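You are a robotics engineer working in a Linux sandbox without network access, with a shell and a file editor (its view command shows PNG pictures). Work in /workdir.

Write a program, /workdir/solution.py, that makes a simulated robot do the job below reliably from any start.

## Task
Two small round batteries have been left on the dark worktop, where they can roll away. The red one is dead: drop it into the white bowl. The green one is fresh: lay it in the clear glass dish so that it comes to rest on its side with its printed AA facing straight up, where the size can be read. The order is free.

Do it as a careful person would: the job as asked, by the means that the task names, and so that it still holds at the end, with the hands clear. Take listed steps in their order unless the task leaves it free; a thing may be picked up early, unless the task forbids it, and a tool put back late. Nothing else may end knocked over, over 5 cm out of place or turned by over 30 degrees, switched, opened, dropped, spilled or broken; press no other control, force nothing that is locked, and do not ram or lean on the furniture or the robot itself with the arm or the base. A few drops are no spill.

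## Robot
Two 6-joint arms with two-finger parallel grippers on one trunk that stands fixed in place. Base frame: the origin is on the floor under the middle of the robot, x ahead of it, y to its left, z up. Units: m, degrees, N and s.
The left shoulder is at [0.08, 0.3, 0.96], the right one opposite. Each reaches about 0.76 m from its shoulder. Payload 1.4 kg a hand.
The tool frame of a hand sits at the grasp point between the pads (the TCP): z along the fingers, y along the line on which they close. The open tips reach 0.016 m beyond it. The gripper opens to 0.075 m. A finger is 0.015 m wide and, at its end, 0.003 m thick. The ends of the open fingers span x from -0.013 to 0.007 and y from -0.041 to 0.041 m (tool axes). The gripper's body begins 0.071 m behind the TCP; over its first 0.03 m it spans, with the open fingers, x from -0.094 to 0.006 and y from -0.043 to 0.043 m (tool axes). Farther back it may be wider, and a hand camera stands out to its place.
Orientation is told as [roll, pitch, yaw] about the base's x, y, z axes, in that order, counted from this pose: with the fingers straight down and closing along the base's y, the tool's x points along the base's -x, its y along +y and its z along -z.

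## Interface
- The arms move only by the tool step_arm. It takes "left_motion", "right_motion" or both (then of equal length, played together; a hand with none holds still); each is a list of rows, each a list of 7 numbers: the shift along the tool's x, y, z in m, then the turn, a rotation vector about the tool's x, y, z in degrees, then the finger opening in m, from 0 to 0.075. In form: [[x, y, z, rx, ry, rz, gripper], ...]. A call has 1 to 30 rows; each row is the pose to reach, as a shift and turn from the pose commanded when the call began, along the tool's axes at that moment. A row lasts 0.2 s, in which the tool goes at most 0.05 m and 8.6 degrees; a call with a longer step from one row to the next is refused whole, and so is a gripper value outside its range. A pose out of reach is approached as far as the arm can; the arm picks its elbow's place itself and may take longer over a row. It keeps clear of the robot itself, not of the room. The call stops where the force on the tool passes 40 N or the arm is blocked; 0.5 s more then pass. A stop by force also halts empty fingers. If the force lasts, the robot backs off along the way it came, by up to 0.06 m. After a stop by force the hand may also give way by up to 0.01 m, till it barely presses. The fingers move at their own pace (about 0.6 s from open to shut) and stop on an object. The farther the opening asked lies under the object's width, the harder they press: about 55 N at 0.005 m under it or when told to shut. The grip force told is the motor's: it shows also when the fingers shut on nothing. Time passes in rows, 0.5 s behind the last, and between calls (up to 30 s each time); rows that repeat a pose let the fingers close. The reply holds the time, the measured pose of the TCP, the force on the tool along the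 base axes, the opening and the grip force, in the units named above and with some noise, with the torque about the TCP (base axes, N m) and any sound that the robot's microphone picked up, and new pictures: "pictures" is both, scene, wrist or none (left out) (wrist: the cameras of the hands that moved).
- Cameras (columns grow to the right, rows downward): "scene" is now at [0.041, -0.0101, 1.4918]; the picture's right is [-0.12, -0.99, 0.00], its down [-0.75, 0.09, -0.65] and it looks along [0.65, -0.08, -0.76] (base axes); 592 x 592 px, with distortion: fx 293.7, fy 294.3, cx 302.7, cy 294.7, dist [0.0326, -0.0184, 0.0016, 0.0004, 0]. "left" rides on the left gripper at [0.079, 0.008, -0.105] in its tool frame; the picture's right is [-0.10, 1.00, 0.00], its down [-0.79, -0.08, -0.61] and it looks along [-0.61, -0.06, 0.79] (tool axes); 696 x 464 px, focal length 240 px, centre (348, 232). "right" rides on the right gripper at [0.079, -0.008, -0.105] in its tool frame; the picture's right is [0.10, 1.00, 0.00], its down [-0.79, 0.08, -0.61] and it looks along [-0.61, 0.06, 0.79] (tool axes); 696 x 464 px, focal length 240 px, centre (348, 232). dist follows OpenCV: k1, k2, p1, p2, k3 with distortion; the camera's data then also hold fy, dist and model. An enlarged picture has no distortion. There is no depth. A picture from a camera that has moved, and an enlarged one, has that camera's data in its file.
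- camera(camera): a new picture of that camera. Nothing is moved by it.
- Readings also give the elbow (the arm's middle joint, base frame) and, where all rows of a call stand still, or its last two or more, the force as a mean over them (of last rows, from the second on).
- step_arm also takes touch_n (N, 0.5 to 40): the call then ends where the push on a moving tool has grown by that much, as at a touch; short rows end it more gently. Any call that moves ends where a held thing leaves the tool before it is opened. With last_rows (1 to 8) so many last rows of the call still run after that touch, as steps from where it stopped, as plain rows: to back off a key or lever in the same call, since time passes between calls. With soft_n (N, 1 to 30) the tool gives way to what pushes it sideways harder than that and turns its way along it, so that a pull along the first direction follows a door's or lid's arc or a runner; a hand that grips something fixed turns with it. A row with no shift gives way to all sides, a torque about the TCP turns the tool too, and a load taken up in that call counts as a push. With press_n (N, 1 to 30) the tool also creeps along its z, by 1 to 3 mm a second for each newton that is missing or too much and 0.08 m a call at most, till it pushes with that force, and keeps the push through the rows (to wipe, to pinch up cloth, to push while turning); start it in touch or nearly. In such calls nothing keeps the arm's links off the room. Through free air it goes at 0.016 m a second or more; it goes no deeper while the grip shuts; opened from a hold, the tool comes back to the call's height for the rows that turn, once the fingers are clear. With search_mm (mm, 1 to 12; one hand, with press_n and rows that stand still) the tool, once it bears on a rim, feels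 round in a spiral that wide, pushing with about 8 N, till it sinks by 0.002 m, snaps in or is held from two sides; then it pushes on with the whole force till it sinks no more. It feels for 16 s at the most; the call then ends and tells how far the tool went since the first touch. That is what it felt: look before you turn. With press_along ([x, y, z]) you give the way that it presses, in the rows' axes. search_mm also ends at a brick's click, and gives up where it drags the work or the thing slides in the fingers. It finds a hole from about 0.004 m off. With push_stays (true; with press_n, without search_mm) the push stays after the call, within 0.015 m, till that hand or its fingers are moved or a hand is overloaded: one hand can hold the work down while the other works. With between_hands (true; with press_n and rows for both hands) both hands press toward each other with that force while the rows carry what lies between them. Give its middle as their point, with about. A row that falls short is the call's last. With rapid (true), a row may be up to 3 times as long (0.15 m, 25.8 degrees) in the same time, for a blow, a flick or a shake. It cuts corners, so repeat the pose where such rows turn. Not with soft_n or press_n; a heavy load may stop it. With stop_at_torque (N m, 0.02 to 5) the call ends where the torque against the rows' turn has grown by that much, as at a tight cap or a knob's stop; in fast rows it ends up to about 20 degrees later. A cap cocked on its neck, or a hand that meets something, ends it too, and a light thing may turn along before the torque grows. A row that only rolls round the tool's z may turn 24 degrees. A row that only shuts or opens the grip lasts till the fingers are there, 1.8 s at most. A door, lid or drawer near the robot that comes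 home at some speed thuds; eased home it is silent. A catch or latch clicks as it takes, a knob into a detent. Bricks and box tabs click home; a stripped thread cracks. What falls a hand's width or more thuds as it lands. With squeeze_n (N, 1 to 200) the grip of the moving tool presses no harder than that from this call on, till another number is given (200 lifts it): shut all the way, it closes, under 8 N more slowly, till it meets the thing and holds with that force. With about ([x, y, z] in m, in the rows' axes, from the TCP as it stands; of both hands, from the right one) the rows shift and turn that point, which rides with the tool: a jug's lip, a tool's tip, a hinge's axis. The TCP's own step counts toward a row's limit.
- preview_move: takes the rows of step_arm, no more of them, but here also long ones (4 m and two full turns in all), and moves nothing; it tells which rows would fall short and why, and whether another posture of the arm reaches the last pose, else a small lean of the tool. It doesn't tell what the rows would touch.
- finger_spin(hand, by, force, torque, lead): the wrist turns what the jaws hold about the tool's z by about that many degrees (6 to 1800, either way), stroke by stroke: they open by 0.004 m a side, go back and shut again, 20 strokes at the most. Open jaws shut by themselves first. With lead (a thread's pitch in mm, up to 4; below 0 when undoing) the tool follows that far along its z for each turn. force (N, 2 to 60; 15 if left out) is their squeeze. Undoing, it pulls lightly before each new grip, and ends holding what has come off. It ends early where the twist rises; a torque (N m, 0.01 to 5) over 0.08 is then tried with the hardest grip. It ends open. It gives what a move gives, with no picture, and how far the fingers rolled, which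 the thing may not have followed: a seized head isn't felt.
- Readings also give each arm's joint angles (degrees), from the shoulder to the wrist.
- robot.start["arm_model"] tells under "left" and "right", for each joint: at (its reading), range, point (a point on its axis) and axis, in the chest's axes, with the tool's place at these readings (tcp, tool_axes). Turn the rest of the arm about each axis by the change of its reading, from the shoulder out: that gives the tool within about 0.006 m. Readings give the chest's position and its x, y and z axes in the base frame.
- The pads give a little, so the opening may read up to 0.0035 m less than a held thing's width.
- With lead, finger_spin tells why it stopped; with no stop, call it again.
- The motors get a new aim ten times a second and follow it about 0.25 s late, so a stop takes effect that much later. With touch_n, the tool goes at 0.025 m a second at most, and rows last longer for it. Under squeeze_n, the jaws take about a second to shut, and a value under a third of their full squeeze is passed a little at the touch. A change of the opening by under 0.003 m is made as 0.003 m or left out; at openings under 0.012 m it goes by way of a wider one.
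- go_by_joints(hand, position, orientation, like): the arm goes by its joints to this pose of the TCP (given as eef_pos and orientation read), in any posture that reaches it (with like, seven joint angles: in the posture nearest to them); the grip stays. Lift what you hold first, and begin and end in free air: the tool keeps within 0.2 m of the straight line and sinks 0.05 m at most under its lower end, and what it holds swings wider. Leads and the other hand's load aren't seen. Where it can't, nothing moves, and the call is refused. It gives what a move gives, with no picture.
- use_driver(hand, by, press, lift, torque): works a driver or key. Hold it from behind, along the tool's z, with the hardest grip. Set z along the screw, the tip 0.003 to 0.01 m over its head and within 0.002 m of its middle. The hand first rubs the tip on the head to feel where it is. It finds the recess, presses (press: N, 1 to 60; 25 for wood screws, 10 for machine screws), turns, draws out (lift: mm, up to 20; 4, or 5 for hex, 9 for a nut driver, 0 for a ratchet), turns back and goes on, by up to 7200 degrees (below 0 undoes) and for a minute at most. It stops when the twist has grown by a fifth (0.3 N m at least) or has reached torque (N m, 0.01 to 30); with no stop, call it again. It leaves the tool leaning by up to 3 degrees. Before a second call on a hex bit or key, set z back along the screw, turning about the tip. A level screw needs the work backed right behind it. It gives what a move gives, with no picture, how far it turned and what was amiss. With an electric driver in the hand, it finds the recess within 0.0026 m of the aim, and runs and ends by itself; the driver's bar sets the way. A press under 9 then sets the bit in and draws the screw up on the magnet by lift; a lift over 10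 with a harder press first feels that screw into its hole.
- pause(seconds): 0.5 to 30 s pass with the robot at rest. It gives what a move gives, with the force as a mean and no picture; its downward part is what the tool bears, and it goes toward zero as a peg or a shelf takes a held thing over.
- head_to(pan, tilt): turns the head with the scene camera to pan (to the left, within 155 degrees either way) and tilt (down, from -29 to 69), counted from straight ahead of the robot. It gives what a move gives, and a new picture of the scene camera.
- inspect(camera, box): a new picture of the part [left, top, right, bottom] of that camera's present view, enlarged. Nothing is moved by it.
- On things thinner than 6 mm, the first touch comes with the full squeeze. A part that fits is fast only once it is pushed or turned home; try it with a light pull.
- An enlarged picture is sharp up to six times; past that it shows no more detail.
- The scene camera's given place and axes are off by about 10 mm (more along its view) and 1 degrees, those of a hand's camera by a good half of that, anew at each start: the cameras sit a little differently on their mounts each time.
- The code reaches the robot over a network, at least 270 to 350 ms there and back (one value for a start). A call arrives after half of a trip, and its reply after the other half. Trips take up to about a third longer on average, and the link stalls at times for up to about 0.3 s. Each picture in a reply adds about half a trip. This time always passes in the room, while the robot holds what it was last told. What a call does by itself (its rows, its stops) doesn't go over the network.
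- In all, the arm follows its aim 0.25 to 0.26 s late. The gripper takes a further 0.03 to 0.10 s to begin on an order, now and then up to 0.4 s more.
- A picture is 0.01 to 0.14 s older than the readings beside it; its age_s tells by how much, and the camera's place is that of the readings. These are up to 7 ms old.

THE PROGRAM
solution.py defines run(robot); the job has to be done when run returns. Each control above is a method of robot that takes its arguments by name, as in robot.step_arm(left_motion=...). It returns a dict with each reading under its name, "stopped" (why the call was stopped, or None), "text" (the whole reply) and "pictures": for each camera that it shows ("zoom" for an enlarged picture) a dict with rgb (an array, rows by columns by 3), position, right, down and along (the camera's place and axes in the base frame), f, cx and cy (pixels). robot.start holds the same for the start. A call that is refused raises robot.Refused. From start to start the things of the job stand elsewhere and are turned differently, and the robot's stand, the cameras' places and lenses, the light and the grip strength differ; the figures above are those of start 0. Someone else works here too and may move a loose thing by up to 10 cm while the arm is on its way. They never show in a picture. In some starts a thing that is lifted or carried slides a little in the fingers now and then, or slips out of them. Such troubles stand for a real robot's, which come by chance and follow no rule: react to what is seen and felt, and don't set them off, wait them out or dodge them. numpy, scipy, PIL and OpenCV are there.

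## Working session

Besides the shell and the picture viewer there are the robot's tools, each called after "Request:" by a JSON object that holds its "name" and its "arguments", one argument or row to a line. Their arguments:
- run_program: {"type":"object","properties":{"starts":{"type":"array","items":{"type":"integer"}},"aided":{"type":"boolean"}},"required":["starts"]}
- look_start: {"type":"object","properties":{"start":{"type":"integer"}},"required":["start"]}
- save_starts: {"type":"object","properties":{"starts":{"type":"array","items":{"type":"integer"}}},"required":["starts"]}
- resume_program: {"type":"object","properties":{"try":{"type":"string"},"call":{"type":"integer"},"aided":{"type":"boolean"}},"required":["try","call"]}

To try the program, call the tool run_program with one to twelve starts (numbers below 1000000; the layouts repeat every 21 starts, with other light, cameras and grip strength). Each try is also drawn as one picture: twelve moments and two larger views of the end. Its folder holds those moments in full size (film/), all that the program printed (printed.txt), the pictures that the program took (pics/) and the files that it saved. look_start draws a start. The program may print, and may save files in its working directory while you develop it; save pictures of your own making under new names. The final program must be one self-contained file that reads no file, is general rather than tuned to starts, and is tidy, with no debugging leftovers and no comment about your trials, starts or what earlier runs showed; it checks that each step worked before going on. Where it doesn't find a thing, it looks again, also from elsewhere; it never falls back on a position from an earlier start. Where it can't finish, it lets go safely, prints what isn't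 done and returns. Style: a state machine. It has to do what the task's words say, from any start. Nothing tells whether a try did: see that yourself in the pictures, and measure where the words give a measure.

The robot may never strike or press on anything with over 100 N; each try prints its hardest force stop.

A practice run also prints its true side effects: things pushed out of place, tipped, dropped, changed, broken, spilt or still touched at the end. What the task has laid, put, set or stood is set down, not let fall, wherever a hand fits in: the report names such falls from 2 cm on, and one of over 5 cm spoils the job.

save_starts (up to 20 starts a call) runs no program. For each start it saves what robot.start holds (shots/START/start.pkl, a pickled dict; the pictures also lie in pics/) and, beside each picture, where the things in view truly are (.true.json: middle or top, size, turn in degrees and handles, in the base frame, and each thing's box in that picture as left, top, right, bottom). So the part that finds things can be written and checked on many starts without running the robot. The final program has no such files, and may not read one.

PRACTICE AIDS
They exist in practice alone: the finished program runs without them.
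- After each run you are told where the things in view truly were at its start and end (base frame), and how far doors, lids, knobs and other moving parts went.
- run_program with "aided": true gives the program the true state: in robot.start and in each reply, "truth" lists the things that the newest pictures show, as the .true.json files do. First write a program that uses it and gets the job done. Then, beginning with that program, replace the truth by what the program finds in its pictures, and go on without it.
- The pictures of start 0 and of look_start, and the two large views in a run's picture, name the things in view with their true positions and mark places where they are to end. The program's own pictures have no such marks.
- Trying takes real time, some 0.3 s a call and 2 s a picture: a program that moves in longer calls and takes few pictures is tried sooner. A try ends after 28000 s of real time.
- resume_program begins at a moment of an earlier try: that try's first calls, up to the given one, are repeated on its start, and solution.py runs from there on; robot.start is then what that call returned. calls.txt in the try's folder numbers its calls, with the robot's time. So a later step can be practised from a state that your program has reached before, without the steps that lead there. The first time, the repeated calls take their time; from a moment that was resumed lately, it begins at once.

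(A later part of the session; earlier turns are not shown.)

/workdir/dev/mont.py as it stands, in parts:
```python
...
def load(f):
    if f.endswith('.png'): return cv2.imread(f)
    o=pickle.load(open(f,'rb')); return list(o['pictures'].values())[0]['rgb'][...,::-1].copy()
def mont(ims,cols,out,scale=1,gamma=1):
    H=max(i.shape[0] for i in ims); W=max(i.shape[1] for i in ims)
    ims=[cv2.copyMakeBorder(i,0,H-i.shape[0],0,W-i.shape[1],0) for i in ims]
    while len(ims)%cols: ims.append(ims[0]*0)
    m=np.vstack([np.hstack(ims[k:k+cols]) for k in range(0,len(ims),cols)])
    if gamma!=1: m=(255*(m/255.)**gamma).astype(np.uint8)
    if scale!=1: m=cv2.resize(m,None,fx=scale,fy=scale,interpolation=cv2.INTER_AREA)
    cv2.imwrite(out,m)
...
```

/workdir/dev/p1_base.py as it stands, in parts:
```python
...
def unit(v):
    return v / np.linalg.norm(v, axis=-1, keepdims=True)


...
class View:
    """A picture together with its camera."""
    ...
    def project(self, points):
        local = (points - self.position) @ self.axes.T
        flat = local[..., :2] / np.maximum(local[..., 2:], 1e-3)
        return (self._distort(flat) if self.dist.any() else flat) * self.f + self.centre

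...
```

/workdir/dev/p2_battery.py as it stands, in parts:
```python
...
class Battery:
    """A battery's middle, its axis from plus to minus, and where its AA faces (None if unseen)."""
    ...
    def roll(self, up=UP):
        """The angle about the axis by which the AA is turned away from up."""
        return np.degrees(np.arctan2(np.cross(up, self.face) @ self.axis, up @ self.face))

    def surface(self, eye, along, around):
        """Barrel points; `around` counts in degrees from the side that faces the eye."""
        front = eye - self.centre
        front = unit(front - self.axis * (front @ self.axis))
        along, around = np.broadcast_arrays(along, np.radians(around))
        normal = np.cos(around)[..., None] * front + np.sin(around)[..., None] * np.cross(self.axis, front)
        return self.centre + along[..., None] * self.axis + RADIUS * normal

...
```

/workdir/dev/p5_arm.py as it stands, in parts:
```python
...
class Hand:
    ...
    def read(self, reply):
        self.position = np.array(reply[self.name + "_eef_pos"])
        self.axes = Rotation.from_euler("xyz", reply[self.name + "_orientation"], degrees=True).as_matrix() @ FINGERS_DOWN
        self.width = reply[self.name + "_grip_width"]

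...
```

```bash
cd /workdir; ls; ls dev runs; wc -l dev/*.py; cat dev/p1_base.py dev/p2_battery.py
```

```text
dev
pics
runs
shots
solution.py
start0
dev:
exp1.py
kin.py
lib0.py
mont.py
p1_base.py
p2_battery.py
p4_vessel.py
p5_arm.py
util.py

runs:
003_start0
004_start21
004_start22
004_start23
004_start24
004_start25
004_start26
004_start27
004_start28
004_start29
004_start30
004_start31
005_start22
006_start26
007_start26
008_start43
009_start22
   64 dev/exp1.py
   36 dev/kin.py
   31 dev/lib0.py
   14 dev/mont.py
   88 dev/p1_base.py
  126 dev/p2_battery.py
   75 dev/p4_vessel.py
  196 dev/p5_arm.py
    9 dev/util.py
  639 total
import cv2
import numpy as np
from scipy import ndimage
from scipy.optimize import least_squares
from scipy.spatial.transform import Rotation

UP = np.array([0.0, 0.0, 1.0])
FINGERS_DOWN = np.diag([-1.0, 1.0, -1.0])
SIDE = {"left": 1, "right": -1}

WORKTOP = 0.905                     # nominal height; the hands refine it by sight and touch
RADIUS, HALF_LENGTH = 0.0071, 0.0252
SLEEVE = (-0.0142, 0.0243)          # coloured part, along the axis from the plus to the minus end


def unit(v):
    return v / np.linalg.norm(v, axis=-1, keepdims=True)


def wrap(angle):
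    return (angle + 180.0) % 360.0 - 180.0


def heading(degrees):
    a = np.radians(degrees)
    return np.stack([np.cos(a), np.sin(a), 0 * a], -1)


def turn(axis, degrees):
    return Rotation.from_rotvec(unit(np.asarray(axis, float)) * degrees, degrees=True).as_matrix()


def turn_between(a, b):
    """The smallest rotation that takes direction a to direction b."""
    return Rotation.align_vectors([b], [a])[0].as_matrix()


def hand_axes(yaw, tilt):
    """Tool axes with a level closing line; a positive tilt lowers the hand camera."""
    yaw, tilt = np.broadcast_arrays(yaw, tilt)
    angles = np.stack([yaw, -tilt], -1).reshape(-1, 2)
    axes = Rotation.from_euler("ZY", angles, degrees=True).as_matrix() @ FINGERS_DOWN
    return axes.reshape(yaw.shape + (3, 3))


class View:
    """A picture together with its camera."""

    def __init__(self, picture):
        self.rgb = np.asarray(picture["rgb"], np.float32)
        self.position = np.array(picture["position"], float)
        axes = np.array([picture[k] for k in ("right", "down", "along")], float)
        self.axes = Rotation.from_matrix(axes).as_matrix()
        self.f = np.array([picture["f"], picture.get("fy", picture["f"])], float)
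        self.centre = np.array([picture["cx"], picture["cy"]], float) - 0.5
        self.dist = np.array(picture.get("dist", np.zeros(5)), float)
        self.size = np.array(self.rgb.shape[1::-1])

    def _distort(self, p):
        k1, k2, p1, p2, k3 = self.dist
        x, y = p[..., 0], p[..., 1]
        r2 = np.minimum(x * x + y * y, 3.0)
        gain = 1 + r2 * (k1 + r2 * (k2 + r2 * k3))
        return np.stack([x * gain + 2 * p1 * x * y + p2 * (r2 + 2 * x * x),
                         y * gain + 2 * p2 * x * y + p1 * (r2 + 2 * y * y)], -1)

    def project(self, points):
        local = (points - self.position) @ self.axes.T
        flat = local[..., :2] / np.maximum(local[..., 2:], 1e-3)
        return (self._distort(flat) if self.dist.any() else flat) * self.f + self.centre

    def ray(self, pixel):
        seen = (np.asarray(pixel, float) - self.centre) / self.f
        flat = seen.copy()
        for _ in range(8):
            flat += seen - self._distort(flat)
        return unit(np.concatenate([flat, np.ones_like(flat[..., :1])], -1) @ self.axes)

    def on_level(self, pixel, height):
        ray = self.ray(pixel)
        return self.position + ray * (height - self.position[2]) / np.minimum(ray[..., 2:], -1e-3)

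    def shows(self, pixel, margin=0):
        return ((pixel >= margin) & (pixel <= self.size - 1 - margin)).all(-1)


def sample(image, pixel):
    return ndimage.map_coordinates(image, [pixel[..., 1], pixel[..., 0]], order=1, mode="nearest")


# ---------------------------------------------------------------- seeing a battery

class Battery:
    """A battery's middle, its axis from plus to minus, and where its AA faces (None if unseen)."""

    def __init__(self, centre, axis, face=None):
        self.centre, self.axis, self.face = centre, axis, face

    def yaw(self):
        return np.degrees(np.arctan2(self.axis[1], self.axis[0]))

    def roll(self, up=UP):
        """The angle about the axis by which the AA is turned away from up."""
        return np.degrees(np.arctan2(np.cross(up, self.face) @ self.axis, up @ self.face))

    def surface(self, eye, along, around):
        """Barrel points; `around` counts in degrees from the side that faces the eye."""
        front = eye - self.centre
        front = unit(front - self.axis * (front @ self.axis))
        along, around = np.broadcast_arrays(along, np.radians(around))
        normal = np.cos(around)[..., None] * front + np.sin(around)[..., None] * np.cross(self.axis, front)
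        return self.centre + along[..., None] * self.axis + RADIUS * normal

    def outline(self, eye, count=14):
        """The border of the coloured sleeve as seen from the eye: two flanks and two arcs."""
        graze = np.degrees(np.arccos(min(0.9, RADIUS / np.linalg.norm(np.cross(eye - self.centre, self.axis)))))
        share = (np.arange(count) + 0.5) / count
        along, around = SLEEVE[0] + share * (SLEEVE[1] - SLEEVE[0]), (2 * share - 1) * graze
        same = np.ones(count)
        return self.surface(eye, np.array([along, same * SLEEVE[1], along[::-1], same * SLEEVE[0]]),
                            np.array([-graze * same, around, graze * same, -around]))


def colourfulness(view, colour):
    red, green, blue = np.moveaxis(view.rgb, -1, 0)
    return green - np.maximum(red, blue) if colour == "green" else red - np.maximum(green, blue)


def colour_blobs(view, colour, join):
    """Masks of the strongly coloured patches, the largest first."""
    strength = cv2.GaussianBlur(colourfulness(view, colour), (0, 0), 0.6)
    share = strength / (cv2.GaussianBlur(view.rgb.max(-1), (0, 0), 0.6) + 10)
    mask = ((strength > 8) & (share > (0.13 if colour == "green" else 0.36))).astype(np.uint8)
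    kernel = cv2.getStructuringElement(cv2.MORPH_ELLIPSE, (2 * join + 1,) * 2)
    count, labels, stats, _ = cv2.connectedComponentsWithStats(cv2.morphologyEx(mask, cv2.MORPH_CLOSE, kernel))
    order = 1 + np.argsort(-stats[1:count, cv2.CC_STAT_AREA])
    return [labels == k for k in order[:40] if stats[k, cv2.CC_STAT_AREA] >= 5]


def moments(polygon):
    m = cv2.moments(np.asarray(polygon, np.float32).reshape(-1, 2))
    area = max(m["m00"], 1e-6)
    spread = np.array([m["mu20"], m["mu11"], m["mu11"], m["mu02"]]) / area ** 2
    return area, np.array([m["m10"], m["m01"]]) / area, spread


def guess_battery(view, blob, axes):
    """The pose, among the given axes, whose sleeve has the blob's size and shape."""
    area, middle, spread = moments(cv2.convexHull(np.argwhere(blob)[:, ::-1].astype(np.int32)))
    ray = view.ray(middle)
    sleeve_middle = view.position + 0.2 * ray
    shapes = []
    for axis in axes:
        trial = Battery(sleeve_middle - axis * np.mean(SLEEVE), axis)
        shapes.append(moments(cv2.convexHull(
            view.project(trial.outline(view.position, 6)).reshape(-1, 2).astype(np.float32))))
    best = int(np.argmin([np.linalg.norm(shape[2] - spread) for shape in shapes]))
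    distance = 0.2 * np.sqrt(shapes[best][0] / area)
    sleeve_middle = view.position + distance * unit(2 * ray - view.ray(shapes[best][1]))
    both = [Battery(sleeve_middle - sign * axes[best] * np.mean(SLEEVE), sign * axes[best]) for sign in (1, -1)]
    return max(both, key=lambda battery: cap_brightness(view, battery))


def cap_brightness(view, battery):
    along, around = np.meshgrid(np.linspace(-0.021, -0.015, 5), np.linspace(-55, 55, 7))
    return np.median(sample(view.rgb.min(-1), view.project(battery.surface(view.position, along, around))))


def edge_offsets(image, points, normals, reach):
    """How far along each normal the image falls most steeply, and by how much."""
    steps = np.arange(-reach - 1, reach + 1.1, 0.5)
    profile = sample(image, points[..., None, :] + steps[:, None] * normals[..., None, :])
    fall = profile[..., :-2] - profile[..., 2:]
    peak = fall[..., 1:-1].argmax(-1)[..., None] + 1
    before, at, after = (np.take_along_axis(fall, peak + k, -1)[..., 0] for k in (-1, 0, 1))
    fine = np.clip((after - before) / np.maximum(2 * (2 * at - before - after), 1e-6), -0.5, 0.5)
    return steps[1:-1][peak[..., 0]] + 0.5 * fine, at


def fit_battery(view, colour, battery, up=UP, level=None):
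    """Snaps the sleeve's outline to the picture. Returns the pose and the share of outline that agrees.

    The axis is drawn towards lying across `up`, and the middle towards the height `level` if given.
    """
    strength = colourfulness(view, colour)
    radius = RADIUS * view.f[0] / np.linalg.norm(battery.centre - view.position)
    image = cv2.GaussianBlur(np.sqrt(np.maximum(strength, 0) + 6), (0, 0), 0.5 + radius / 60)
    noise = 0.25 + radius / 120
    for reach in (0.5, 0.3, 0.15, 0.1):
        points = view.project(battery.outline(view.position))
        tangents = unit(np.gradient(points, axis=1))
        normals = tangents[..., ::-1] * [1, -1]
        normals *= np.sign((normals[0, 0] @ (points[0, 0] - points[2, -1])))
        offsets, falls = edge_offsets(image, points, normals, max(2.0, round(reach * radius)))
        edges = points + offsets[..., None] * normals
        weights = np.clip(falls / max(np.median(falls), 0.05), 0, 1) * view.shows(points, 2)
        start, sideways = battery, unit(np.cross(up, battery.axis))

        def pose(x):
            return Battery(start.centre + 0.001 * x[:3], unit(start.axis + 0.02 * (x[3] * sideways + x[4] * up)))

        def misses(x):
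            return ((view.project(pose(x).outline(view.position)) - edges) * normals).sum(-1)

        def residuals(x):
            miss = misses(x) / noise
            robust = np.sign(miss) * np.sqrt(np.log1p(miss ** 2)) * weights
            lying = pose(x).axis @ up / (0.05 if level is None else 0.005)
            height = 0.0 if level is None else (pose(x).centre[2] - level) / 0.004
            return np.r_[robust.ravel(), lying, height]

        x = least_squares(residuals, np.zeros(5), method="lm", max_nfev=120).x
        battery = pose(x)
    return battery, float(np.mean((np.abs(misses(x)) < 3 * noise) & (weights > 0.3) & (falls > 0.15)))
```

```bash
cd /workdir; cat dev/p4_vessel.py dev/p5_arm.py
```

```text
# ---------------------------------------------------------------- seeing the bowl, the dish and free worktop

CELL = 0.002
AREA = np.stack(np.meshgrid(np.arange(0.18, 0.86, CELL), np.arange(-0.6, 0.6, CELL), indexing="ij"), -1)


class Vessel:
    """A round vessel: its wall as (radius, height) from floor to rim, and the circles that show."""

    def __init__(self, name, wall, circles, white):
        self.name, self.wall, self.circles, self.white = name, np.array(wall), circles, white
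        self.floor = self.wall[0, 1]
        self.centre = None

    def wall_distance(self, points, worktop):
        """Distance from the points to the wall."""
        flat = np.stack([np.linalg.norm(points[..., :2] - self.centre, axis=-1), points[..., 2] - worktop], -1)
        return np.min([segment_distance(flat, a, b) for a, b in zip(self.wall, self.wall[1:])], 0) - 0.003

    def holds(self, point):
        return np.linalg.norm(point[:2] - self.centre) < self.wall[-1, 0] - RADIUS


def segment_distance(points, a, b):
    share = np.clip((points - a) @ (b - a) / ((b - a) @ (b - a)), 0, 1)
    return np.linalg.norm(points - a - share[..., None] * (b - a), axis=-1)


def top_view(view, height, grid=AREA):
    """The picture laid on a level plane, and which cells it covers."""
    pixel = view.project(np.dstack([grid, np.full(grid.shape[:2], height)])).astype(np.float32)
    scale = np.linalg.norm(np.diff(pixel, axis=1), axis=-1)
    image = cv2.GaussianBlur(view.rgb, (0, 0), max(0.3, 0.35 * float(np.median(scale))))
    return cv2.remap(image, pixel, None, cv2.INTER_LINEAR, borderMode=cv2.BORDER_REPLICATE), view.shows(pixel)


def slopes(image, blur):
    grey = cv2.GaussianBlur(np.log(image.mean(-1) + 5), (0, 0), blur)
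    return np.gradient(grey)


def circle_evidence(view, radius, height, grid):
    """For each cell, how well faint or strong edges line up with a circle around it (0 to 1)."""
    image, seen = top_view(view, height, grid)
    gx, gy = slopes(image, 0.7)
    power = gx * gx + gy * gy
    scale = seen / (power + 0.012 ** 2)
    reach = int(radius / CELL) + 5
    x, y = np.mgrid[-reach:reach + 1, -reach:reach + 1] * CELL
    ring = np.exp(-0.5 * ((np.hypot(x, y) - radius) / 0.0015) ** 2)
    twice = 2 * np.arctan2(y, x)
    parts = ((gx * gx - gy * gy, np.cos(twice)), (2 * gx * gy, np.sin(twice)))
    return sum(cv2.filter2D((part * scale).astype(np.float32), -1, (ring * wave / ring.sum()).astype(np.float32),
                            borderType=cv2.BORDER_CONSTANT) for part, wave in parts)


def find_vessel(view, vessel, worktop, grid=AREA):
    """The likeliest place of the vessel in this picture, and its score."""
    score = sum(weight * circle_evidence(view, radius, worktop + height, grid)
                for radius, height, weight in vessel.circles)
    image, _ = top_view(view, worktop + vessel.wall[-1, 1], grid)
    table = np.percentile(view.rgb.mean(-1), 25)
    pale = cv2.blur((image.min(-1) > 1.6 * table).astype(np.float32), (45, 45))
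    tinted = cv2.blur((np.ptp(image, axis=-1) > 0.4 * image.max(-1) + 4).astype(np.float32), (45, 45))
    score = score * (1 - tinted) * (np.clip(2 * pale, 0, 1) if vessel.white else np.clip(3 - 3 * pale, 0, 1))
    best = np.unravel_index(score.argmax(), score.shape)
    return grid[best], float(score[best])


def new_vessels():
    return {"red": Vessel("white bowl", [(0.032, 0.007), (0.055, 0.025), (0.07, 0.063)], [(0.071, 0.063, 1.0)], True),
            "green": Vessel("glass dish", [(0.071, 0.005), (0.08, 0.046)], [(0.082, 0.046, 0.6), (0.073, 0.005, 0.4)],
                            False)}


# ---------------------------------------------------------------- arms and hands

OPEN = 0.075
PINCH = np.array([0.002, 0.0, 0.0118])  # where a battery's axis goes: on the pads, the tips within its girth


class Reach:
    """Closed-form joint angles of an arm: base yaw, three pitch joints, wrist yaw and wrist roll."""

    def __init__(self, model, chest):
        used = [k for k, axis in enumerate(model["axis"]) if np.linalg.norm(axis) > 0.5]
        axis, point = np.array(model["axis"])[used], np.array(model["point"])[used] + chest
        tcp, tool = np.array(model["tcp"]) + chest, np.array(model["tool_axes"]).T
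        self.limits = np.array(model["range"])[used]
        self.base = point[0] * [1, 1, 0]
        wrist = point[4] + axis[4] * ((point[5] - point[4]) @ axis[4])
        self.wrist = tool.T @ (wrist - tcp)
        outward = np.cross(axis[1], UP)
        chain = np.array([complex(p[2], (p - self.base) @ outward) for p in (*point[1:4], wrist)])
        self.shoulder, self.links = chain[0], np.abs(np.diff(chain))
        self.signs = np.sign([axis[0][2], 1, 1, 1, axis[4] @ outward, axis[5] @ tool[:, 2]])
        self.zero = np.zeros(6)
        self.zero = np.array(model["at"])[used] - self.joints(tcp, tool)

    def plane(self, position, axes):
        """The wrist's place, and the level directions along and across the plane of the arm."""
        wrist = position + axes @ self.wrist - self.base
        outward = unit(wrist * [1, 1, 0])
        return wrist, outward, np.cross(UP, outward)

    def joints(self, position, axes):
        wrist, outward, across = self.plane(position, axes)
        x, y, z = np.moveaxis((axes * across[..., None]).sum(-2), -1, 0)
        last = axes[..., 2, 2] + 1j * (axes[..., 2] * outward).sum(-1)
        last = last / np.abs(last)
        span = wrist[..., 2] + 1j * (wrist * outward).sum(-1) - self.links[2] * last - self.shoulder
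        upper, lower = self.links[:2]
        elbow = np.arccos(np.clip((np.abs(span) ** 2 - upper ** 2 - lower ** 2) / (2 * upper * lower), -1, 1))
        shoulder = np.angle(span / (upper + lower * np.exp(1j * elbow)))
        angles = [np.arctan2(outward[..., 1], outward[..., 0]), shoulder, elbow,
                  np.angle(last * np.exp(-1j * (shoulder + elbow))), np.arcsin(np.clip(z, -1, 1)), np.arctan2(x, y)]
        return np.degrees(np.stack(angles, -1)) * self.signs + self.zero

    def margin(self, position, axes):
        """Degrees to the nearest joint limit; a nearly straight elbow counts as one."""
        joints = self.joints(position, axes)
        to_limits = np.minimum(joints - self.limits[:, 0], self.limits[:, 1] - joints).min(-1)
        return np.minimum(to_limits, joints[..., 2] - self.zero[2] - 10)

    def lean_in(self, point, axes, spare=3.0):
        """The tool pose with PINCH at the point, leaned outward no more than reaching it takes."""
        across = self.plane(point, axes)[2]
        leaned = Rotation.from_rotvec(np.outer(np.arange(0, 60, 0.5), -across), degrees=True).as_matrix() @ axes
        positions = point - leaned @ PINCH
        margins = self.margin(positions, leaned)
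        pick = np.argmax(margins >= min(spare, margins.max()))
        return positions[pick], leaned[pick]


class Hand:
    """One arm with its gripper and camera. Places are those of the PINCH point."""

    def __init__(self, robot, name):
        self.robot, self.name = robot, name
        self.reach = Reach(robot.start["arm_model"][name], np.array(robot.start["chest position"]))
        self.read(robot.start)
        self.aim = self.position, self.axes
        self.opening = OPEN
        camera = View(robot.start["pictures"][name])
        self.eye = self.axes.T @ (camera.position - self.position)
        self.eye_axes = camera.axes @ self.axes
        self.eye_error = None
        self.lens = {k: robot.start["pictures"][name][k] for k in ("f", "cx", "cy")}
        self.frame = camera.size

    def read(self, reply):
        self.position = np.array(reply[self.name + "_eef_pos"])
        self.axes = Rotation.from_euler("xyz", reply[self.name + "_orientation"], degrees=True).as_matrix() @ FINGERS_DOWN
        self.width = reply[self.name + "_grip_width"]

    @property
    def point(self):
        return self.position + self.axes @ PINCH

    def send(self, poses, **options):
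        """Plays tool poses as rows. Returns False if the arm was stopped or fell short."""
        for first in range(0, len(poses), 30):
            chunk, (origin, frame) = poses[first:first + 30], self.aim
            rows = [[*(frame.T @ (position - origin)).tolist(),
                     *Rotation.from_matrix(frame.T @ axes).as_rotvec(degrees=True).tolist(), float(self.opening)]
                    for position, axes in chunk]
            reply = self.robot.step_arm(**{self.name + "_motion": rows}, **options)
            self.read(reply)
            if reply["stopped"] or "out of reach" in reply["text"]:
                self.aim = self.position, self.axes
                print("STOP", reply["stopped"], [l for l in reply["text"].splitlines() if "reach" in l])  # DEV
                return False
            self.aim = chunk[-1]
        if VERBOSE: print("   ", self.name[0], reply["t"], len(poses), np.round(self.point * 1000, 1), "lag", np.round((self.aim[0] - self.position) * 1000, 1), "q", np.round(self.reach.joints(self.position, self.axes), 1), "dq", np.round(self.reach.joints(*self.aim) - self.reach.joints(self.position, self.axes), 2), reply[self.name + "_contact_force"])  # DEV
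        return True

    def follow(self, poses, stride=0.03, swing=6.5):
        """Goes through tool poses in rows of at most `stride` metres and `swing` degrees."""
        rows, (start, start_axes) = [], self.aim
        for position, axes in poses:
            twist = Rotation.from_matrix(axes @ start_axes.T).as_rotvec(degrees=True)
            count = int(max(np.linalg.norm(position - start) / stride, np.linalg.norm(twist) / swing)) + 1
            for share in np.arange(1, count + 1) / count:
                rows.append((start + share * (position - start),
                             Rotation.from_rotvec(share * twist, degrees=True).as_matrix() @ start_axes))
            start, start_axes = position, axes
        return self.send(rows + rows[-1:])

    def nudge(self, shift, twist=np.eye(3)):
        """Moves the aim, so that what the soft joints lag behind it is kept."""
        position, axes = self.aim
        return self.follow([self.reach.lean_in(position + axes @ PINCH + shift, twist @ axes, 0.5)], stride=0.008)

    def settle(self, point, axes, tolerance=0.001, tries=5):
        """Brings the readings to the pose."""
        for _ in range(tries):
            twist = axes @ self.axes.T
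            if np.linalg.norm(point - self.point) < tolerance and Rotation.from_matrix(twist).magnitude() < 0.02:
                return True
            if not self.nudge(point - self.point, twist):
                break
        return False

    def grip(self, opening, **options):
        self.opening = opening
        return self.send([self.aim] * 3, **options)

    def view(self, picture):
        """A picture of this hand's camera, placed by the fingertip calibration."""
        view = View(picture)
        self.axes = view.axes.T @ self.eye_axes
        self.position = view.position - self.axes @ self.eye
        if self.eye_error is not None:
            view.position = view.position + self.axes @ self.eye_error
        return view

    def look(self, point=None, zoom=3.0):
        """The camera's whole picture, or the part around a point."""
        if point is None:
            return self.view(self.robot.camera(camera=self.name)["pictures"][self.name])
        eye = self.eye if self.eye_error is None else self.eye + self.eye_error
        local = self.eye_axes @ (self.axes.T @ (point - self.position) - eye)
        pixel = self.lens["f"] * local[:2] / max(local[2], 0.01) + [self.lens["cx"], self.lens["cy"]]
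        return self.view(self.robot.inspect(camera=self.name, box=zoom_box(pixel, self.frame, zoom))["pictures"]["zoom"])

    def calibrate(self):
        """Finds where the camera truly sits, from the open fingertips before a bright background."""
        self.eye_error = None
        view = self.look(self.point, 3.3)
        view.position, view.axes = self.eye, self.eye_axes
        error, score = fit_fingertips(view, self.width)
        print("calibrate", self.name, error * 1000, score)  # DEV
        if score > 0.7:
            self.eye_error = error
        return self.eye_error is not None


def zoom_box(pixel, frame, zoom):
    size = np.round(frame / zoom)
    corner = np.clip(np.round(pixel - size / 2), 0, frame - size)
    return [int(v) for v in (*corner, *(corner + size))]


def fit_fingertips(view, width):
    """The camera shift (tool axes) that lays the fingers' known outline on their dark image, and a score."""
    depth = np.array([0.002, 0.004, 0.007, 0.01, 0.014, 0.018, 0.022])
    back = np.stack([0.007 + 0 * depth, 0.0028 + 0.000185 * 1000 * depth, 0.016 - depth], -1)
    depth = np.array([0.011, 0.009, 0.007, 0.005, 0.003])
    pad = np.stack([-0.003 - 0.93 * depth, 0 * depth, 0.016 - depth], -1)
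    tip = np.array([[0.007, y, 0.016] for y in (0.0012, 0.0015, 0.0018, 0.0021)])
    points, normals = [], []
    for side in (1, -1):
        middle = view.project(np.array([0.004, side * (width / 2 + 0.001), 0.006]))
        for edge in (back, pad, tip):
            edge = (edge + [0, width / 2, 0]) * [1, side, 1]
            pixel = view.project(edge)
            normal = unit(pixel[-1] - pixel[0])[::-1] * [1, -1]
            points.append(edge)
            normals.append(np.tile(normal * np.sign(normal @ (pixel.mean(0) - middle)), (len(edge), 1)))
    points, normals = np.vstack(points), np.vstack(normals)
    best = np.zeros(3)
    for step, count, blur in ((0.0011, 17, 2.5), (0.0002, 10, 1.2)):
        rows, columns = slopes(view.rgb, blur)
        shifts = best + step * (np.indices((2 * count + 1,) * 3).reshape(3, -1).T - count)
        pixel = view.project(points - shifts[:, None])
        rise = sample(columns, pixel) * normals[:, 0] + sample(rows, pixel) * normals[:, 1]
        scores = (rise / (np.abs(rise) + 0.04 / blur)).mean(-1)
        best = shifts[scores.argmax()]
    return best, float(scores.max())
```

```bash
cd /workdir; cat dev/exp1.py dev/util.py dev/mont.py; ls runs/009_start22 runs/009_start22/pics | head -80
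```

```text
import pickle
VERBOSE=True
np.set_printoptions(precision=3,suppress=True,linewidth=250)
class Spy:
    def __init__(s,r): s.r=r; s.start=r.start; s.Refused=r.Refused; s.truth=None
    def __getattr__(s,n):
        def f(**k):
            o=getattr(s.r,n)(**k)
            if o.get('truth'): s.truth=o['truth']
            return o
        return f
def run(robot):
    robot=Spy(robot); T=robot.start['truth']
    H={n:Hand(robot,n) for n in SIDE}
    def go(h,*poses): h.follow([h.reach.lean_in(np.array(p,float),R) for p,R in poses])
    for n,h in H.items():
        go(h,([*h.point[:2],1.03],h.axes),([0.27,SIDE[n]*0.46,1.10],hand_axes(SIDE[n]*40,25)))
    h=H['right']
    go(h,([0.42,-0.25,1.15],hand_axes(10,75)))
    h.calibrate()
    if h.eye_error is None: return
    P=np.array([t for t in T if t['name']=='aa battery'][0]['centre']); yaw=[t for t in T if t['name']=='aa battery'][0]['yaw']
    D=np.array([t for t in T if t['name']=='glass dish' and 'top' in t][0]['top'])+[0,0,RADIUS]
    N=[0]
    def see(P,tag):
        v=h.look(P); bl=colour_blobs(v,'green',10)[0]
        b,q=fit_battery(v,'green',guess_battery(v,bl,heading(np.arange(0,180,5.))))
        t=min([t for t in robot.truth if t['name']=='aa battery'],key=lambda t:np.linalg.norm(t['centre']-b.centre))
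        print(tag,'in tool',(h.axes.T@(b.centre-h.point))*1000,h.axes.T@b.axis,f'q {q:.2f} err',(b.centre-t['centre'])*1000,'truth',t['centre'],t['yaw'],'TILT',t['tilt'],t['foot_top_z'],'w',h.width)
        pickle.dump(dict(rgb=v.rgb.astype(np.uint8),position=v.position,right=v.axes[0],down=v.axes[1],along=v.axes[2],f=v.f[0],cx=v.centre[0]+.5,cy=v.centre[1]+.5,centre=b.centre,axis=b.axis,truth=t,p=h.position,R=h.axes),open(f'{N[0]:03d}_{tag}.pkl','wb')); N[0]+=1
        assert q>0.55 and abs(b.centre[2]-0.912)<0.025
        return b
    R=hand_axes(wrap(yaw+90),25)
    h.opening=0.068
    go(h,(P+[0,0,0.12],R),(P+[0,0,0.04],R))
    for k in range(6):
        for up in (0.012,0.0,0.0,None):
            b=see(P,'servo'); P=b.centre
            if up is None: break
            R=turn_between(R[:,1],b.axis*np.sign(b.axis@R[:,1]))@R
            h.settle(P+[0,0,up],R,0.0015 if up else 0.0008)
        h.grip(0.0,squeeze_n=15); h.grip(0.0)
        b=see(P,'shut')
        E=turn_between(unit(R[:,1]*[1,1,0]),R[:,1])
        R=E@hand_axes(0,42 if k%2 else 42) if k==0 else E@hand_axes(0,42)
        hi=0.08 if k==0 else 0.02
        go(h,(P+[0,0,hi],h.axes),(D+[0,0,hi],R),(D+[0,0,0.018],R))
        h.settle(D+[0,0,0.012],R,0.002,2)
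        if k<2: h.look()
        for j in range(14):
            z=h.point[2]; h.nudge(np.array([0,0,-0.0025]))
            if z-h.point[2]<0.0006 and h.point[2]<D[2]+0.007: break
        b=see(h.point,'down')
        h.grip(0.062)
        b=see(h.point,'free'); P=b.centre
        R=E@hand_axes(0,4); h.opening=0.066
        go(h,(P+[0,0,0.03],h.axes),(P+[0,0,0.03],R))
import sys,io,traceback
_run=run
def run(robot):
    out=sys.stdout; sys.stdout=open('log.txt','w')
    try: _run(robot)
    except Exception: traceback.print_exc(file=out)
    sys.stdout.close(); sys.stdout=out
import pickle,glob,sys,os,json
sys.path.insert(0,'/workdir/dev')
from mont import mont
np.set_printoptions(precision=4,suppress=True,linewidth=200)
def draw(view,pts,col=(0,255,255),im=None,g=0.7):
    if im is None: im=(255*(view.rgb[...,::-1]/255.)**g).astype(np.uint8).copy()
    for u in view.project(pts).reshape(-1,2):
        if view.shows(u): cv2.circle(im,(int(round(u[0]*8)),int(round(u[1]*8))),8,col,-1,cv2.LINE_AA,3)
    return im
import sys,pickle,cv2,numpy as np,glob
def load(f):
    if f.endswith('.png'): return cv2.imread(f)
    o=pickle.load(open(f,'rb')); return list(o['pictures'].values())[0]['rgb'][...,::-1].copy()
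def mont(ims,cols,out,scale=1,gamma=1):
    H=max(i.shape[0] for i in ims); W=max(i.shape[1] for i in ims)
    ims=[cv2.copyMakeBorder(i,0,H-i.shape[0],0,W-i.shape[1],0) for i in ims]
    while len(ims)%cols: ims.append(ims[0]*0)
    m=np.vstack([np.hstack(ims[k:k+cols]) for k in range(0,len(ims),cols)])
    if gamma!=1: m=(255*(m/255.)**gamma).astype(np.uint8)
    if scale!=1: m=cv2.resize(m,None,fx=scale,fy=scale,interpolation=cv2.INTER_AREA)
    cv2.imwrite(out,m)
if __name__=='__main__':
    mont([load(f) for f in sys.argv[4:]],int(sys.argv[1]),'/workdir/pics/a.png',float(sys.argv[2]),float(sys.argv[3]))
runs/009_start22:
000_servo.pkl
001_servo.pkl
002_servo.pkl
003_servo.pkl
004_shut.pkl
005_down.pkl
calls.txt
film
film.png
log.txt
pics
printed.txt
solution.py

runs/009_start22/pics:
000_left.json
000_left.png
000_right.json
000_right.png
000_scene.json
000_scene.png
005_zoom.json
005_zoom.png
008_zoom.json
008_zoom.png
011_zoom.json
011_zoom.png
019_zoom.json
019_zoom.png
021_zoom.json
021_zoom.png
025_zoom.json
025_zoom.png
029_right.json
029_right.png
039_zoom.json
039_zoom.png
```

```bash
cd /workdir; python3 dev/mont.py 2 1 0.7 runs/009_start22/pics/021_zoom.png runs/009_start22/pics/025_zoom.png runs/009_start22/pics/029_right.png runs/009_start22/pics/039_zoom.png; cat runs/009_start22/log.txt | cut -c1-260
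```

```text
    l 4.0 14 [ 269.6  458.  1094.5] lag [0.2 1.8 5.4] q [-36.7  -7.8  82.5  81.9  91.1   2.4] dq [-0.19 -0.66 -0.45 -0.48  0.24  0.34] [-0.3, 0.1, -1.9]
    r 7.7 14 [ 268.2 -459.2 1099.5] lag [ 1.7 -0.9  0.4] q [-36.6  -8.3  81.8  82.1  91.9   2.7] dq [-0.34 -0.17  0.2  -0.65 -0.6   0.13] [-1.9, 2.5, -5.5]
    r 11.0 12 [ 419.5 -250.2 1153. ] lag [ 0.5  0.2 -3. ] q [  6.3 -29.6 116.6  17.9  86.7  -0.5] dq [-0.06 -0.01  0.62 -0.5  -0.3  -0.46] [-0.2, 0.0, 0.3]
calibrate right [-9.9 -6.2 13.4] 0.8031355543130693
    r 18.8 12 [ 506.8 -115.9  948. ] lag [-0.9  0.8  3.9] q [ 24.8  37.7  59.3  62.7 104.3  32. ] dq [ 0.   -0.94  0.75 -0.51 -0.32  0.2 ] [6.4, 2.5, 2.1]
servo in tool [18.188 -3.735 35.527] [-0.064 -0.998  0.023] q 0.79 err [-1.591 -4.905 -3.485] truth [0.506, -0.115, 0.912] -100.0 TILT 0 [0.905, 0.919] w 0.0681
    r 21.5 5 [ 502.7 -118.6  919.2] lag [ 0.7 -0.4  4.9] q [ 24.6  35.4  69.7  53.8 103.   28.1] dq [-0.14 -0.96  0.62 -0.67 -0.22 -0.18] [4.9, 2.2, 0.6]
    r 22.8 2 [ 503.9 -119.   919.9] lag [ 1.2 -1.2  5.6] q [ 24.5  35.2  70.   53.3 103.1  27.7] dq [-0.23 -0.84  0.26 -0.35 -0.16 -0.22] [5.3, 3.2, 1.2]
servo in tool [ 2.122 -0.693 11.901] [ 0.005 -1.    -0.008] q 0.79 err [ 1.012 -5.456 -3.543] truth [0.506, -0.115, 0.912] -100.0 TILT 0 [0.905, 0.919] w 0.0681
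    r 25.1 3 [ 507.6 -119.8  914.8] lag [ 0.7 -1.6 -1. ] q [ 24.2  35.3  71.2  51.4 103.1  27.8] dq [-0.16  0.04  0.18 -0.23  0.11 -0.13] [2.4, 1.5, 1.3]
    r 26.4 2 [ 508.  -119.7  913.4] lag [-0.1 -2.2 -5.9] q [ 24.3  35.3  71.5  51.  103.2  27.8] dq [-0.12  0.88 -0.25  0.34  0.35 -0.06] [1.2, 0.4, 2.4]
    r 27.6 2 [ 506.2 -120.4  908.2] lag [ 0.7 -2.3 -5.6] q [ 24.3  35.9  71.4  51.4 103.3  27.9] dq [-0.12  1.07 -0.61  0.5   0.48 -0.05] [-5.0, -1.9, -0.2]
    r 28.9 2 [ 506.2 -120.5  908.3] lag [ 1.5 -2.3 -5.4] q [ 24.3  36.1  71.2  51.6 103.3  27.8] dq [-0.11  1.13 -0.72  0.43  0.61  0.02] [-6.3, -2.3, -0.4]
    r 30.1 2 [ 506.2 -120.5  908.3] lag [ 2.2 -2.2 -5.3] q [ 24.3  36.3  70.7  52.  103.3  27.8] dq [-0.1   0.93 -0.34 -0.09  0.74  0.06] [-4.5, -2.6, -0.9]
servo in tool [-0.479  0.833  0.695] [ 0.001 -1.     0.001] q 0.75 err [ 1.533 -4.809 -3.666] truth [0.506, -0.115, 0.912] -100.0 TILT 0 [0.905, 0.919] w 0.0681
    r 32.2 2 [ 507.2 -119.9  908.4] lag [ 2.  -2.1 -5.8] q [ 24.3  36.4  70.6  51.9 103.3  28. ] dq [-0.05  0.8   0.01 -0.43  0.78 -0.08] [-5.0, -1.7, 1.2]
servo in tool [0.228 0.178 0.249] [ 0.005 -1.    -0.008] q 0.77 err [ 1.473 -4.864 -3.651] truth [0.506, -0.115, 0.912] -100.0 TILT 0 [0.905, 0.919] w 0.0681
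    r 35.8 3 [ 509.9 -119.8  908.1] lag [-0.6 -2.2 -5.5] q [ 24.3  36.5  70.6  51.3 103.8  28. ] dq [-0.08  0.65  0.04  0.15  0.36 -0.1 ] [-3.6, -1.6, 0.3]
    r 37.3 3 [ 509.9 -119.8  908.1] lag [-0.6 -2.2 -5.5] q [ 24.3  36.5  70.6  51.3 103.8  28. ] dq [-0.08  0.65  0.04  0.15  0.36 -0.1 ] [-4.2, -1.4, -0.9]
shut in tool [ 1.988 -0.276 -0.723] [-0.011 -1.     0.01 ] q 0.77 err [ 0.907 -3.694 -3.766] truth [0.507, -0.116, 0.912] -100.0 TILT 3 [0.905, 0.92] w 0.0491
    r 41.9 14 [ 487.4 -311.9  939.7] lag [-0.4 -0.2 -4.6] q [ -1.2   6.4 112.1  19.7  90.5  -1.6] dq [-0.22  0.15  0.92 -1.12 -0.55 -0.25] [-0.7, 1.2, 1.8]
    r 43.4 3 [ 486.2 -310.8  928.2] lag [ 0.4 -1.4 -3.7] q [ -1.3   6.8 114.4  16.9  90.1  -1.6] dq [-0.38  0.35  0.48 -0.82 -0.63 -0.53] [0.3, 0.5, 1.3]
    r 45.4 2 [ 486.5 -311.5  926.1] lag [ 0.1 -0.7 -4.1] q [ -1.4   7.  114.7  16.4  90.   -1.7] dq [-0.26  0.32  0.61 -0.92 -0.55 -0.44] [-0.2, 0.7, 3.0]
    r 46.6 2 [ 486.2 -311.4  923.6] lag [ 0.4 -0.8 -4.1] q [ -1.4   7.1 115.1  15.8  90.   -1.7] dq [-0.28  0.39  0.53 -0.91 -0.56 -0.46] [-0.8, 0.0, 1.3]
    r 48.0 2 [ 486.4 -311.6  920.3] lag [ 0.2 -0.6 -3.3] q [ -1.4   7.4 115.6  15.1  90.   -1.7] dq [-0.24  0.3   0.45 -0.74 -0.54 -0.43] [-0.3, 1.2, 1.2]
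    r 49.2 2 [ 485.9 -311.8  917.9] lag [ 0.7 -0.4 -3.4] q [ -1.5   7.5 116.1  14.5  89.8  -1.8] dq [-0.16  0.41  0.34 -0.75 -0.38 -0.37] [-0.5, 0.7, 1.4]
    r 50.5 2 [ 485.7 -311.5  915.2] lag [ 0.9 -0.7 -3.2] q [ -1.4   7.7 116.6  13.9  89.8  -1.7] dq [-0.21  0.45  0.25 -0.7  -0.42 -0.41] [-0.9, 0.6, 2.1]
    r 51.8 2 [ 485.8 -311.7  912.8] lag [ 0.8 -0.5 -3.3] q [ -1.5   7.9 116.9  13.3  89.8  -1.8] dq [-0.18  0.44  0.29 -0.72 -0.4  -0.38] [1.0, 1.2, 1.6]
    r 53.1 2 [ 486.9 -311.7  912.2] lag [-0.3 -0.5 -5.2] q [ -1.4   8.  117.1  12.7  89.9  -1.7] dq [-0.22  0.55  0.46 -0.7  -0.52 -0.43] [0.0, 0.7, 2.4]
down in tool [-31.195   3.902  48.338] [ 0.066 -0.995 -0.077] q 0.29 err [ 60.925   1.901 -18.979] truth [0.482, -0.31, 0.917] -93.0 TILT 13 [0.908, 0.926] w 0.0494
```

View /workdir/pics/a.png

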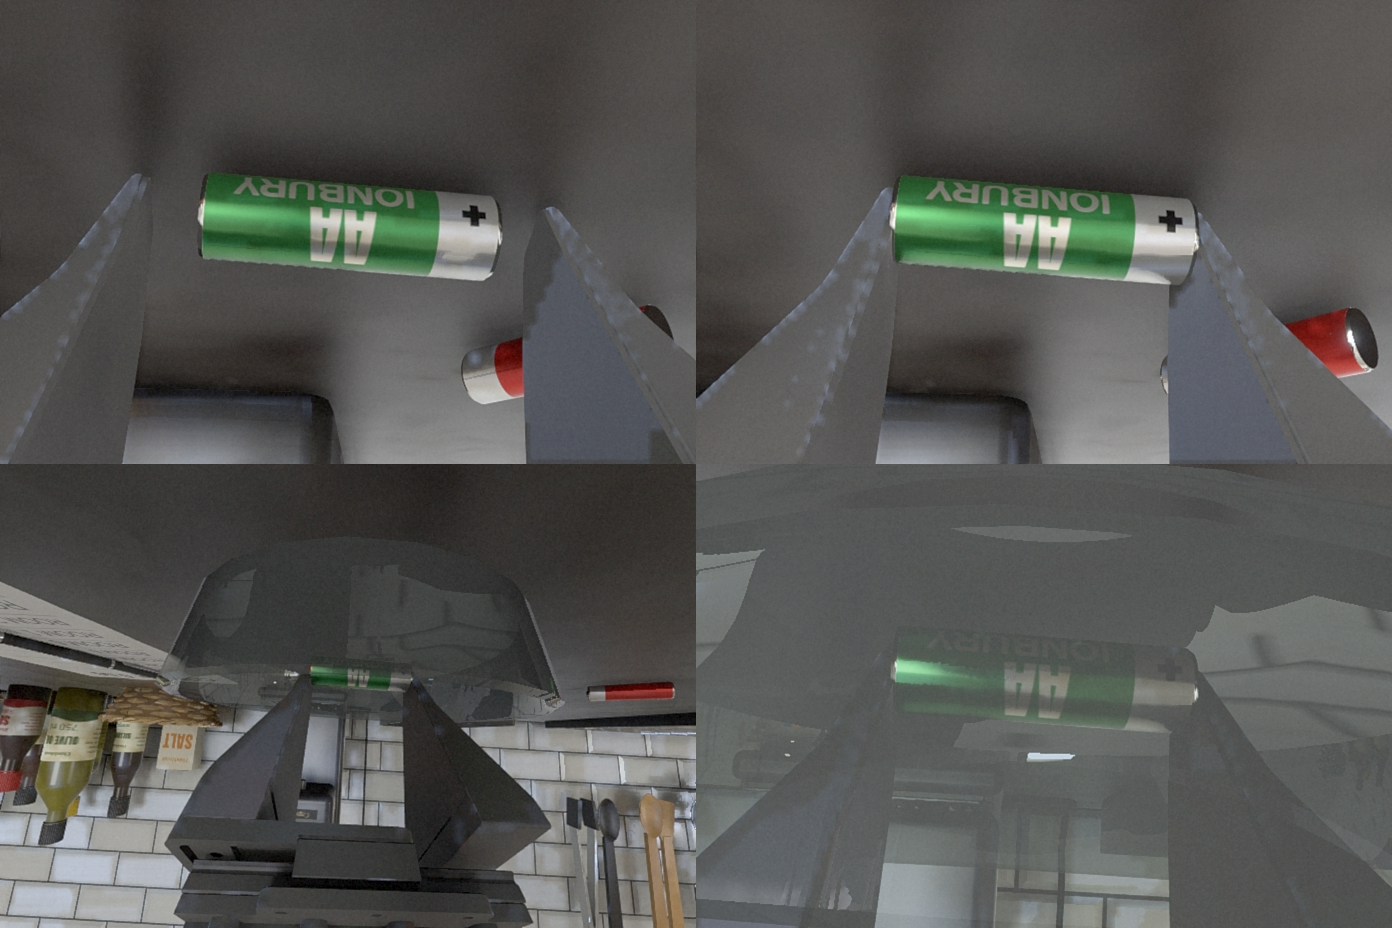

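```bash
cd /workdir; ls runs/005_start22 runs/008_start43 runs/004_start22 | head -70; cat > /tmp/unw.py <<'EOF'
exec(open('/workdir/dev/p1_base.py').read()); exec(open('/workdir/dev/p2_battery.py').read()); exec(open('/workdir/dev/util.py').read())
ims=[]
for f in sorted(glob.glob('/workdir/runs/009_start22/00[0-4]*.pkl')):
    d=pickle.load(open(f,'rb')); v=View(d); b=Battery(d['centre'],d['axis'])
    al,ar=np.meshgrid(np.arange(-0.026,0.026,0.0001),np.arange(80,-80,-0.8))
    px=v.project(b.surface(v.position,al,ar)).astype(np.float32)
    ims.append(cv2.remap(v.rgb,px,None,cv2.INTER_LINEAR)[...,::-1].astype(np.uint8))
    front=v.position-b.centre; b.face=unit(front-b.axis*(front@b.axis)); print(f,b.roll())
mont(ims,2,'/workdir/pics/a.png',1.3,0.7)
EOF
python3 /tmp/unw.py
```

```text
runs/004_start22:
000_scene.pkl
001_battery.pkl
002_battery.pkl
003_dish.pkl
004_bowl.pkl
calls.txt
film
film.png
pics
printed.txt
solution.py

runs/005_start22:
000_hover.pkl
001_hoverz.pkl
002_hand.pkl
003_handz.pkl
004_low.pkl
005_lowz.pkl
006_down.pkl
007_downz.pkl
008_shut.pkl
009_shutz.pkl
010_tilt.pkl
011_tiltz.pkl
012_held.pkl
013_heldz.pkl
014_free.pkl
015_freez.pkl
016_end.pkl
017_endz.pkl
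calls.txt
film
film.png
pics
printed.txt
solution.py

runs/008_start43:
000_servo.pkl
001_servo.pkl
002_servo.pkl
003_servo.pkl
004_shut.pkl
calls.txt
film
film.png
log.txt
pics
printed.txt
solution.py
/workdir/runs/009_start22/000_servo.pkl 44.48173116261677
/workdir/runs/009_start22/001_servo.pkl 54.89312967155522
/workdir/runs/009_start22/002_servo.pkl 58.106315105978304
/workdir/runs/009_start22/003_servo.pkl 58.14283802666877
/workdir/runs/009_start22/004_shut.pkl 58.34986325506555
```

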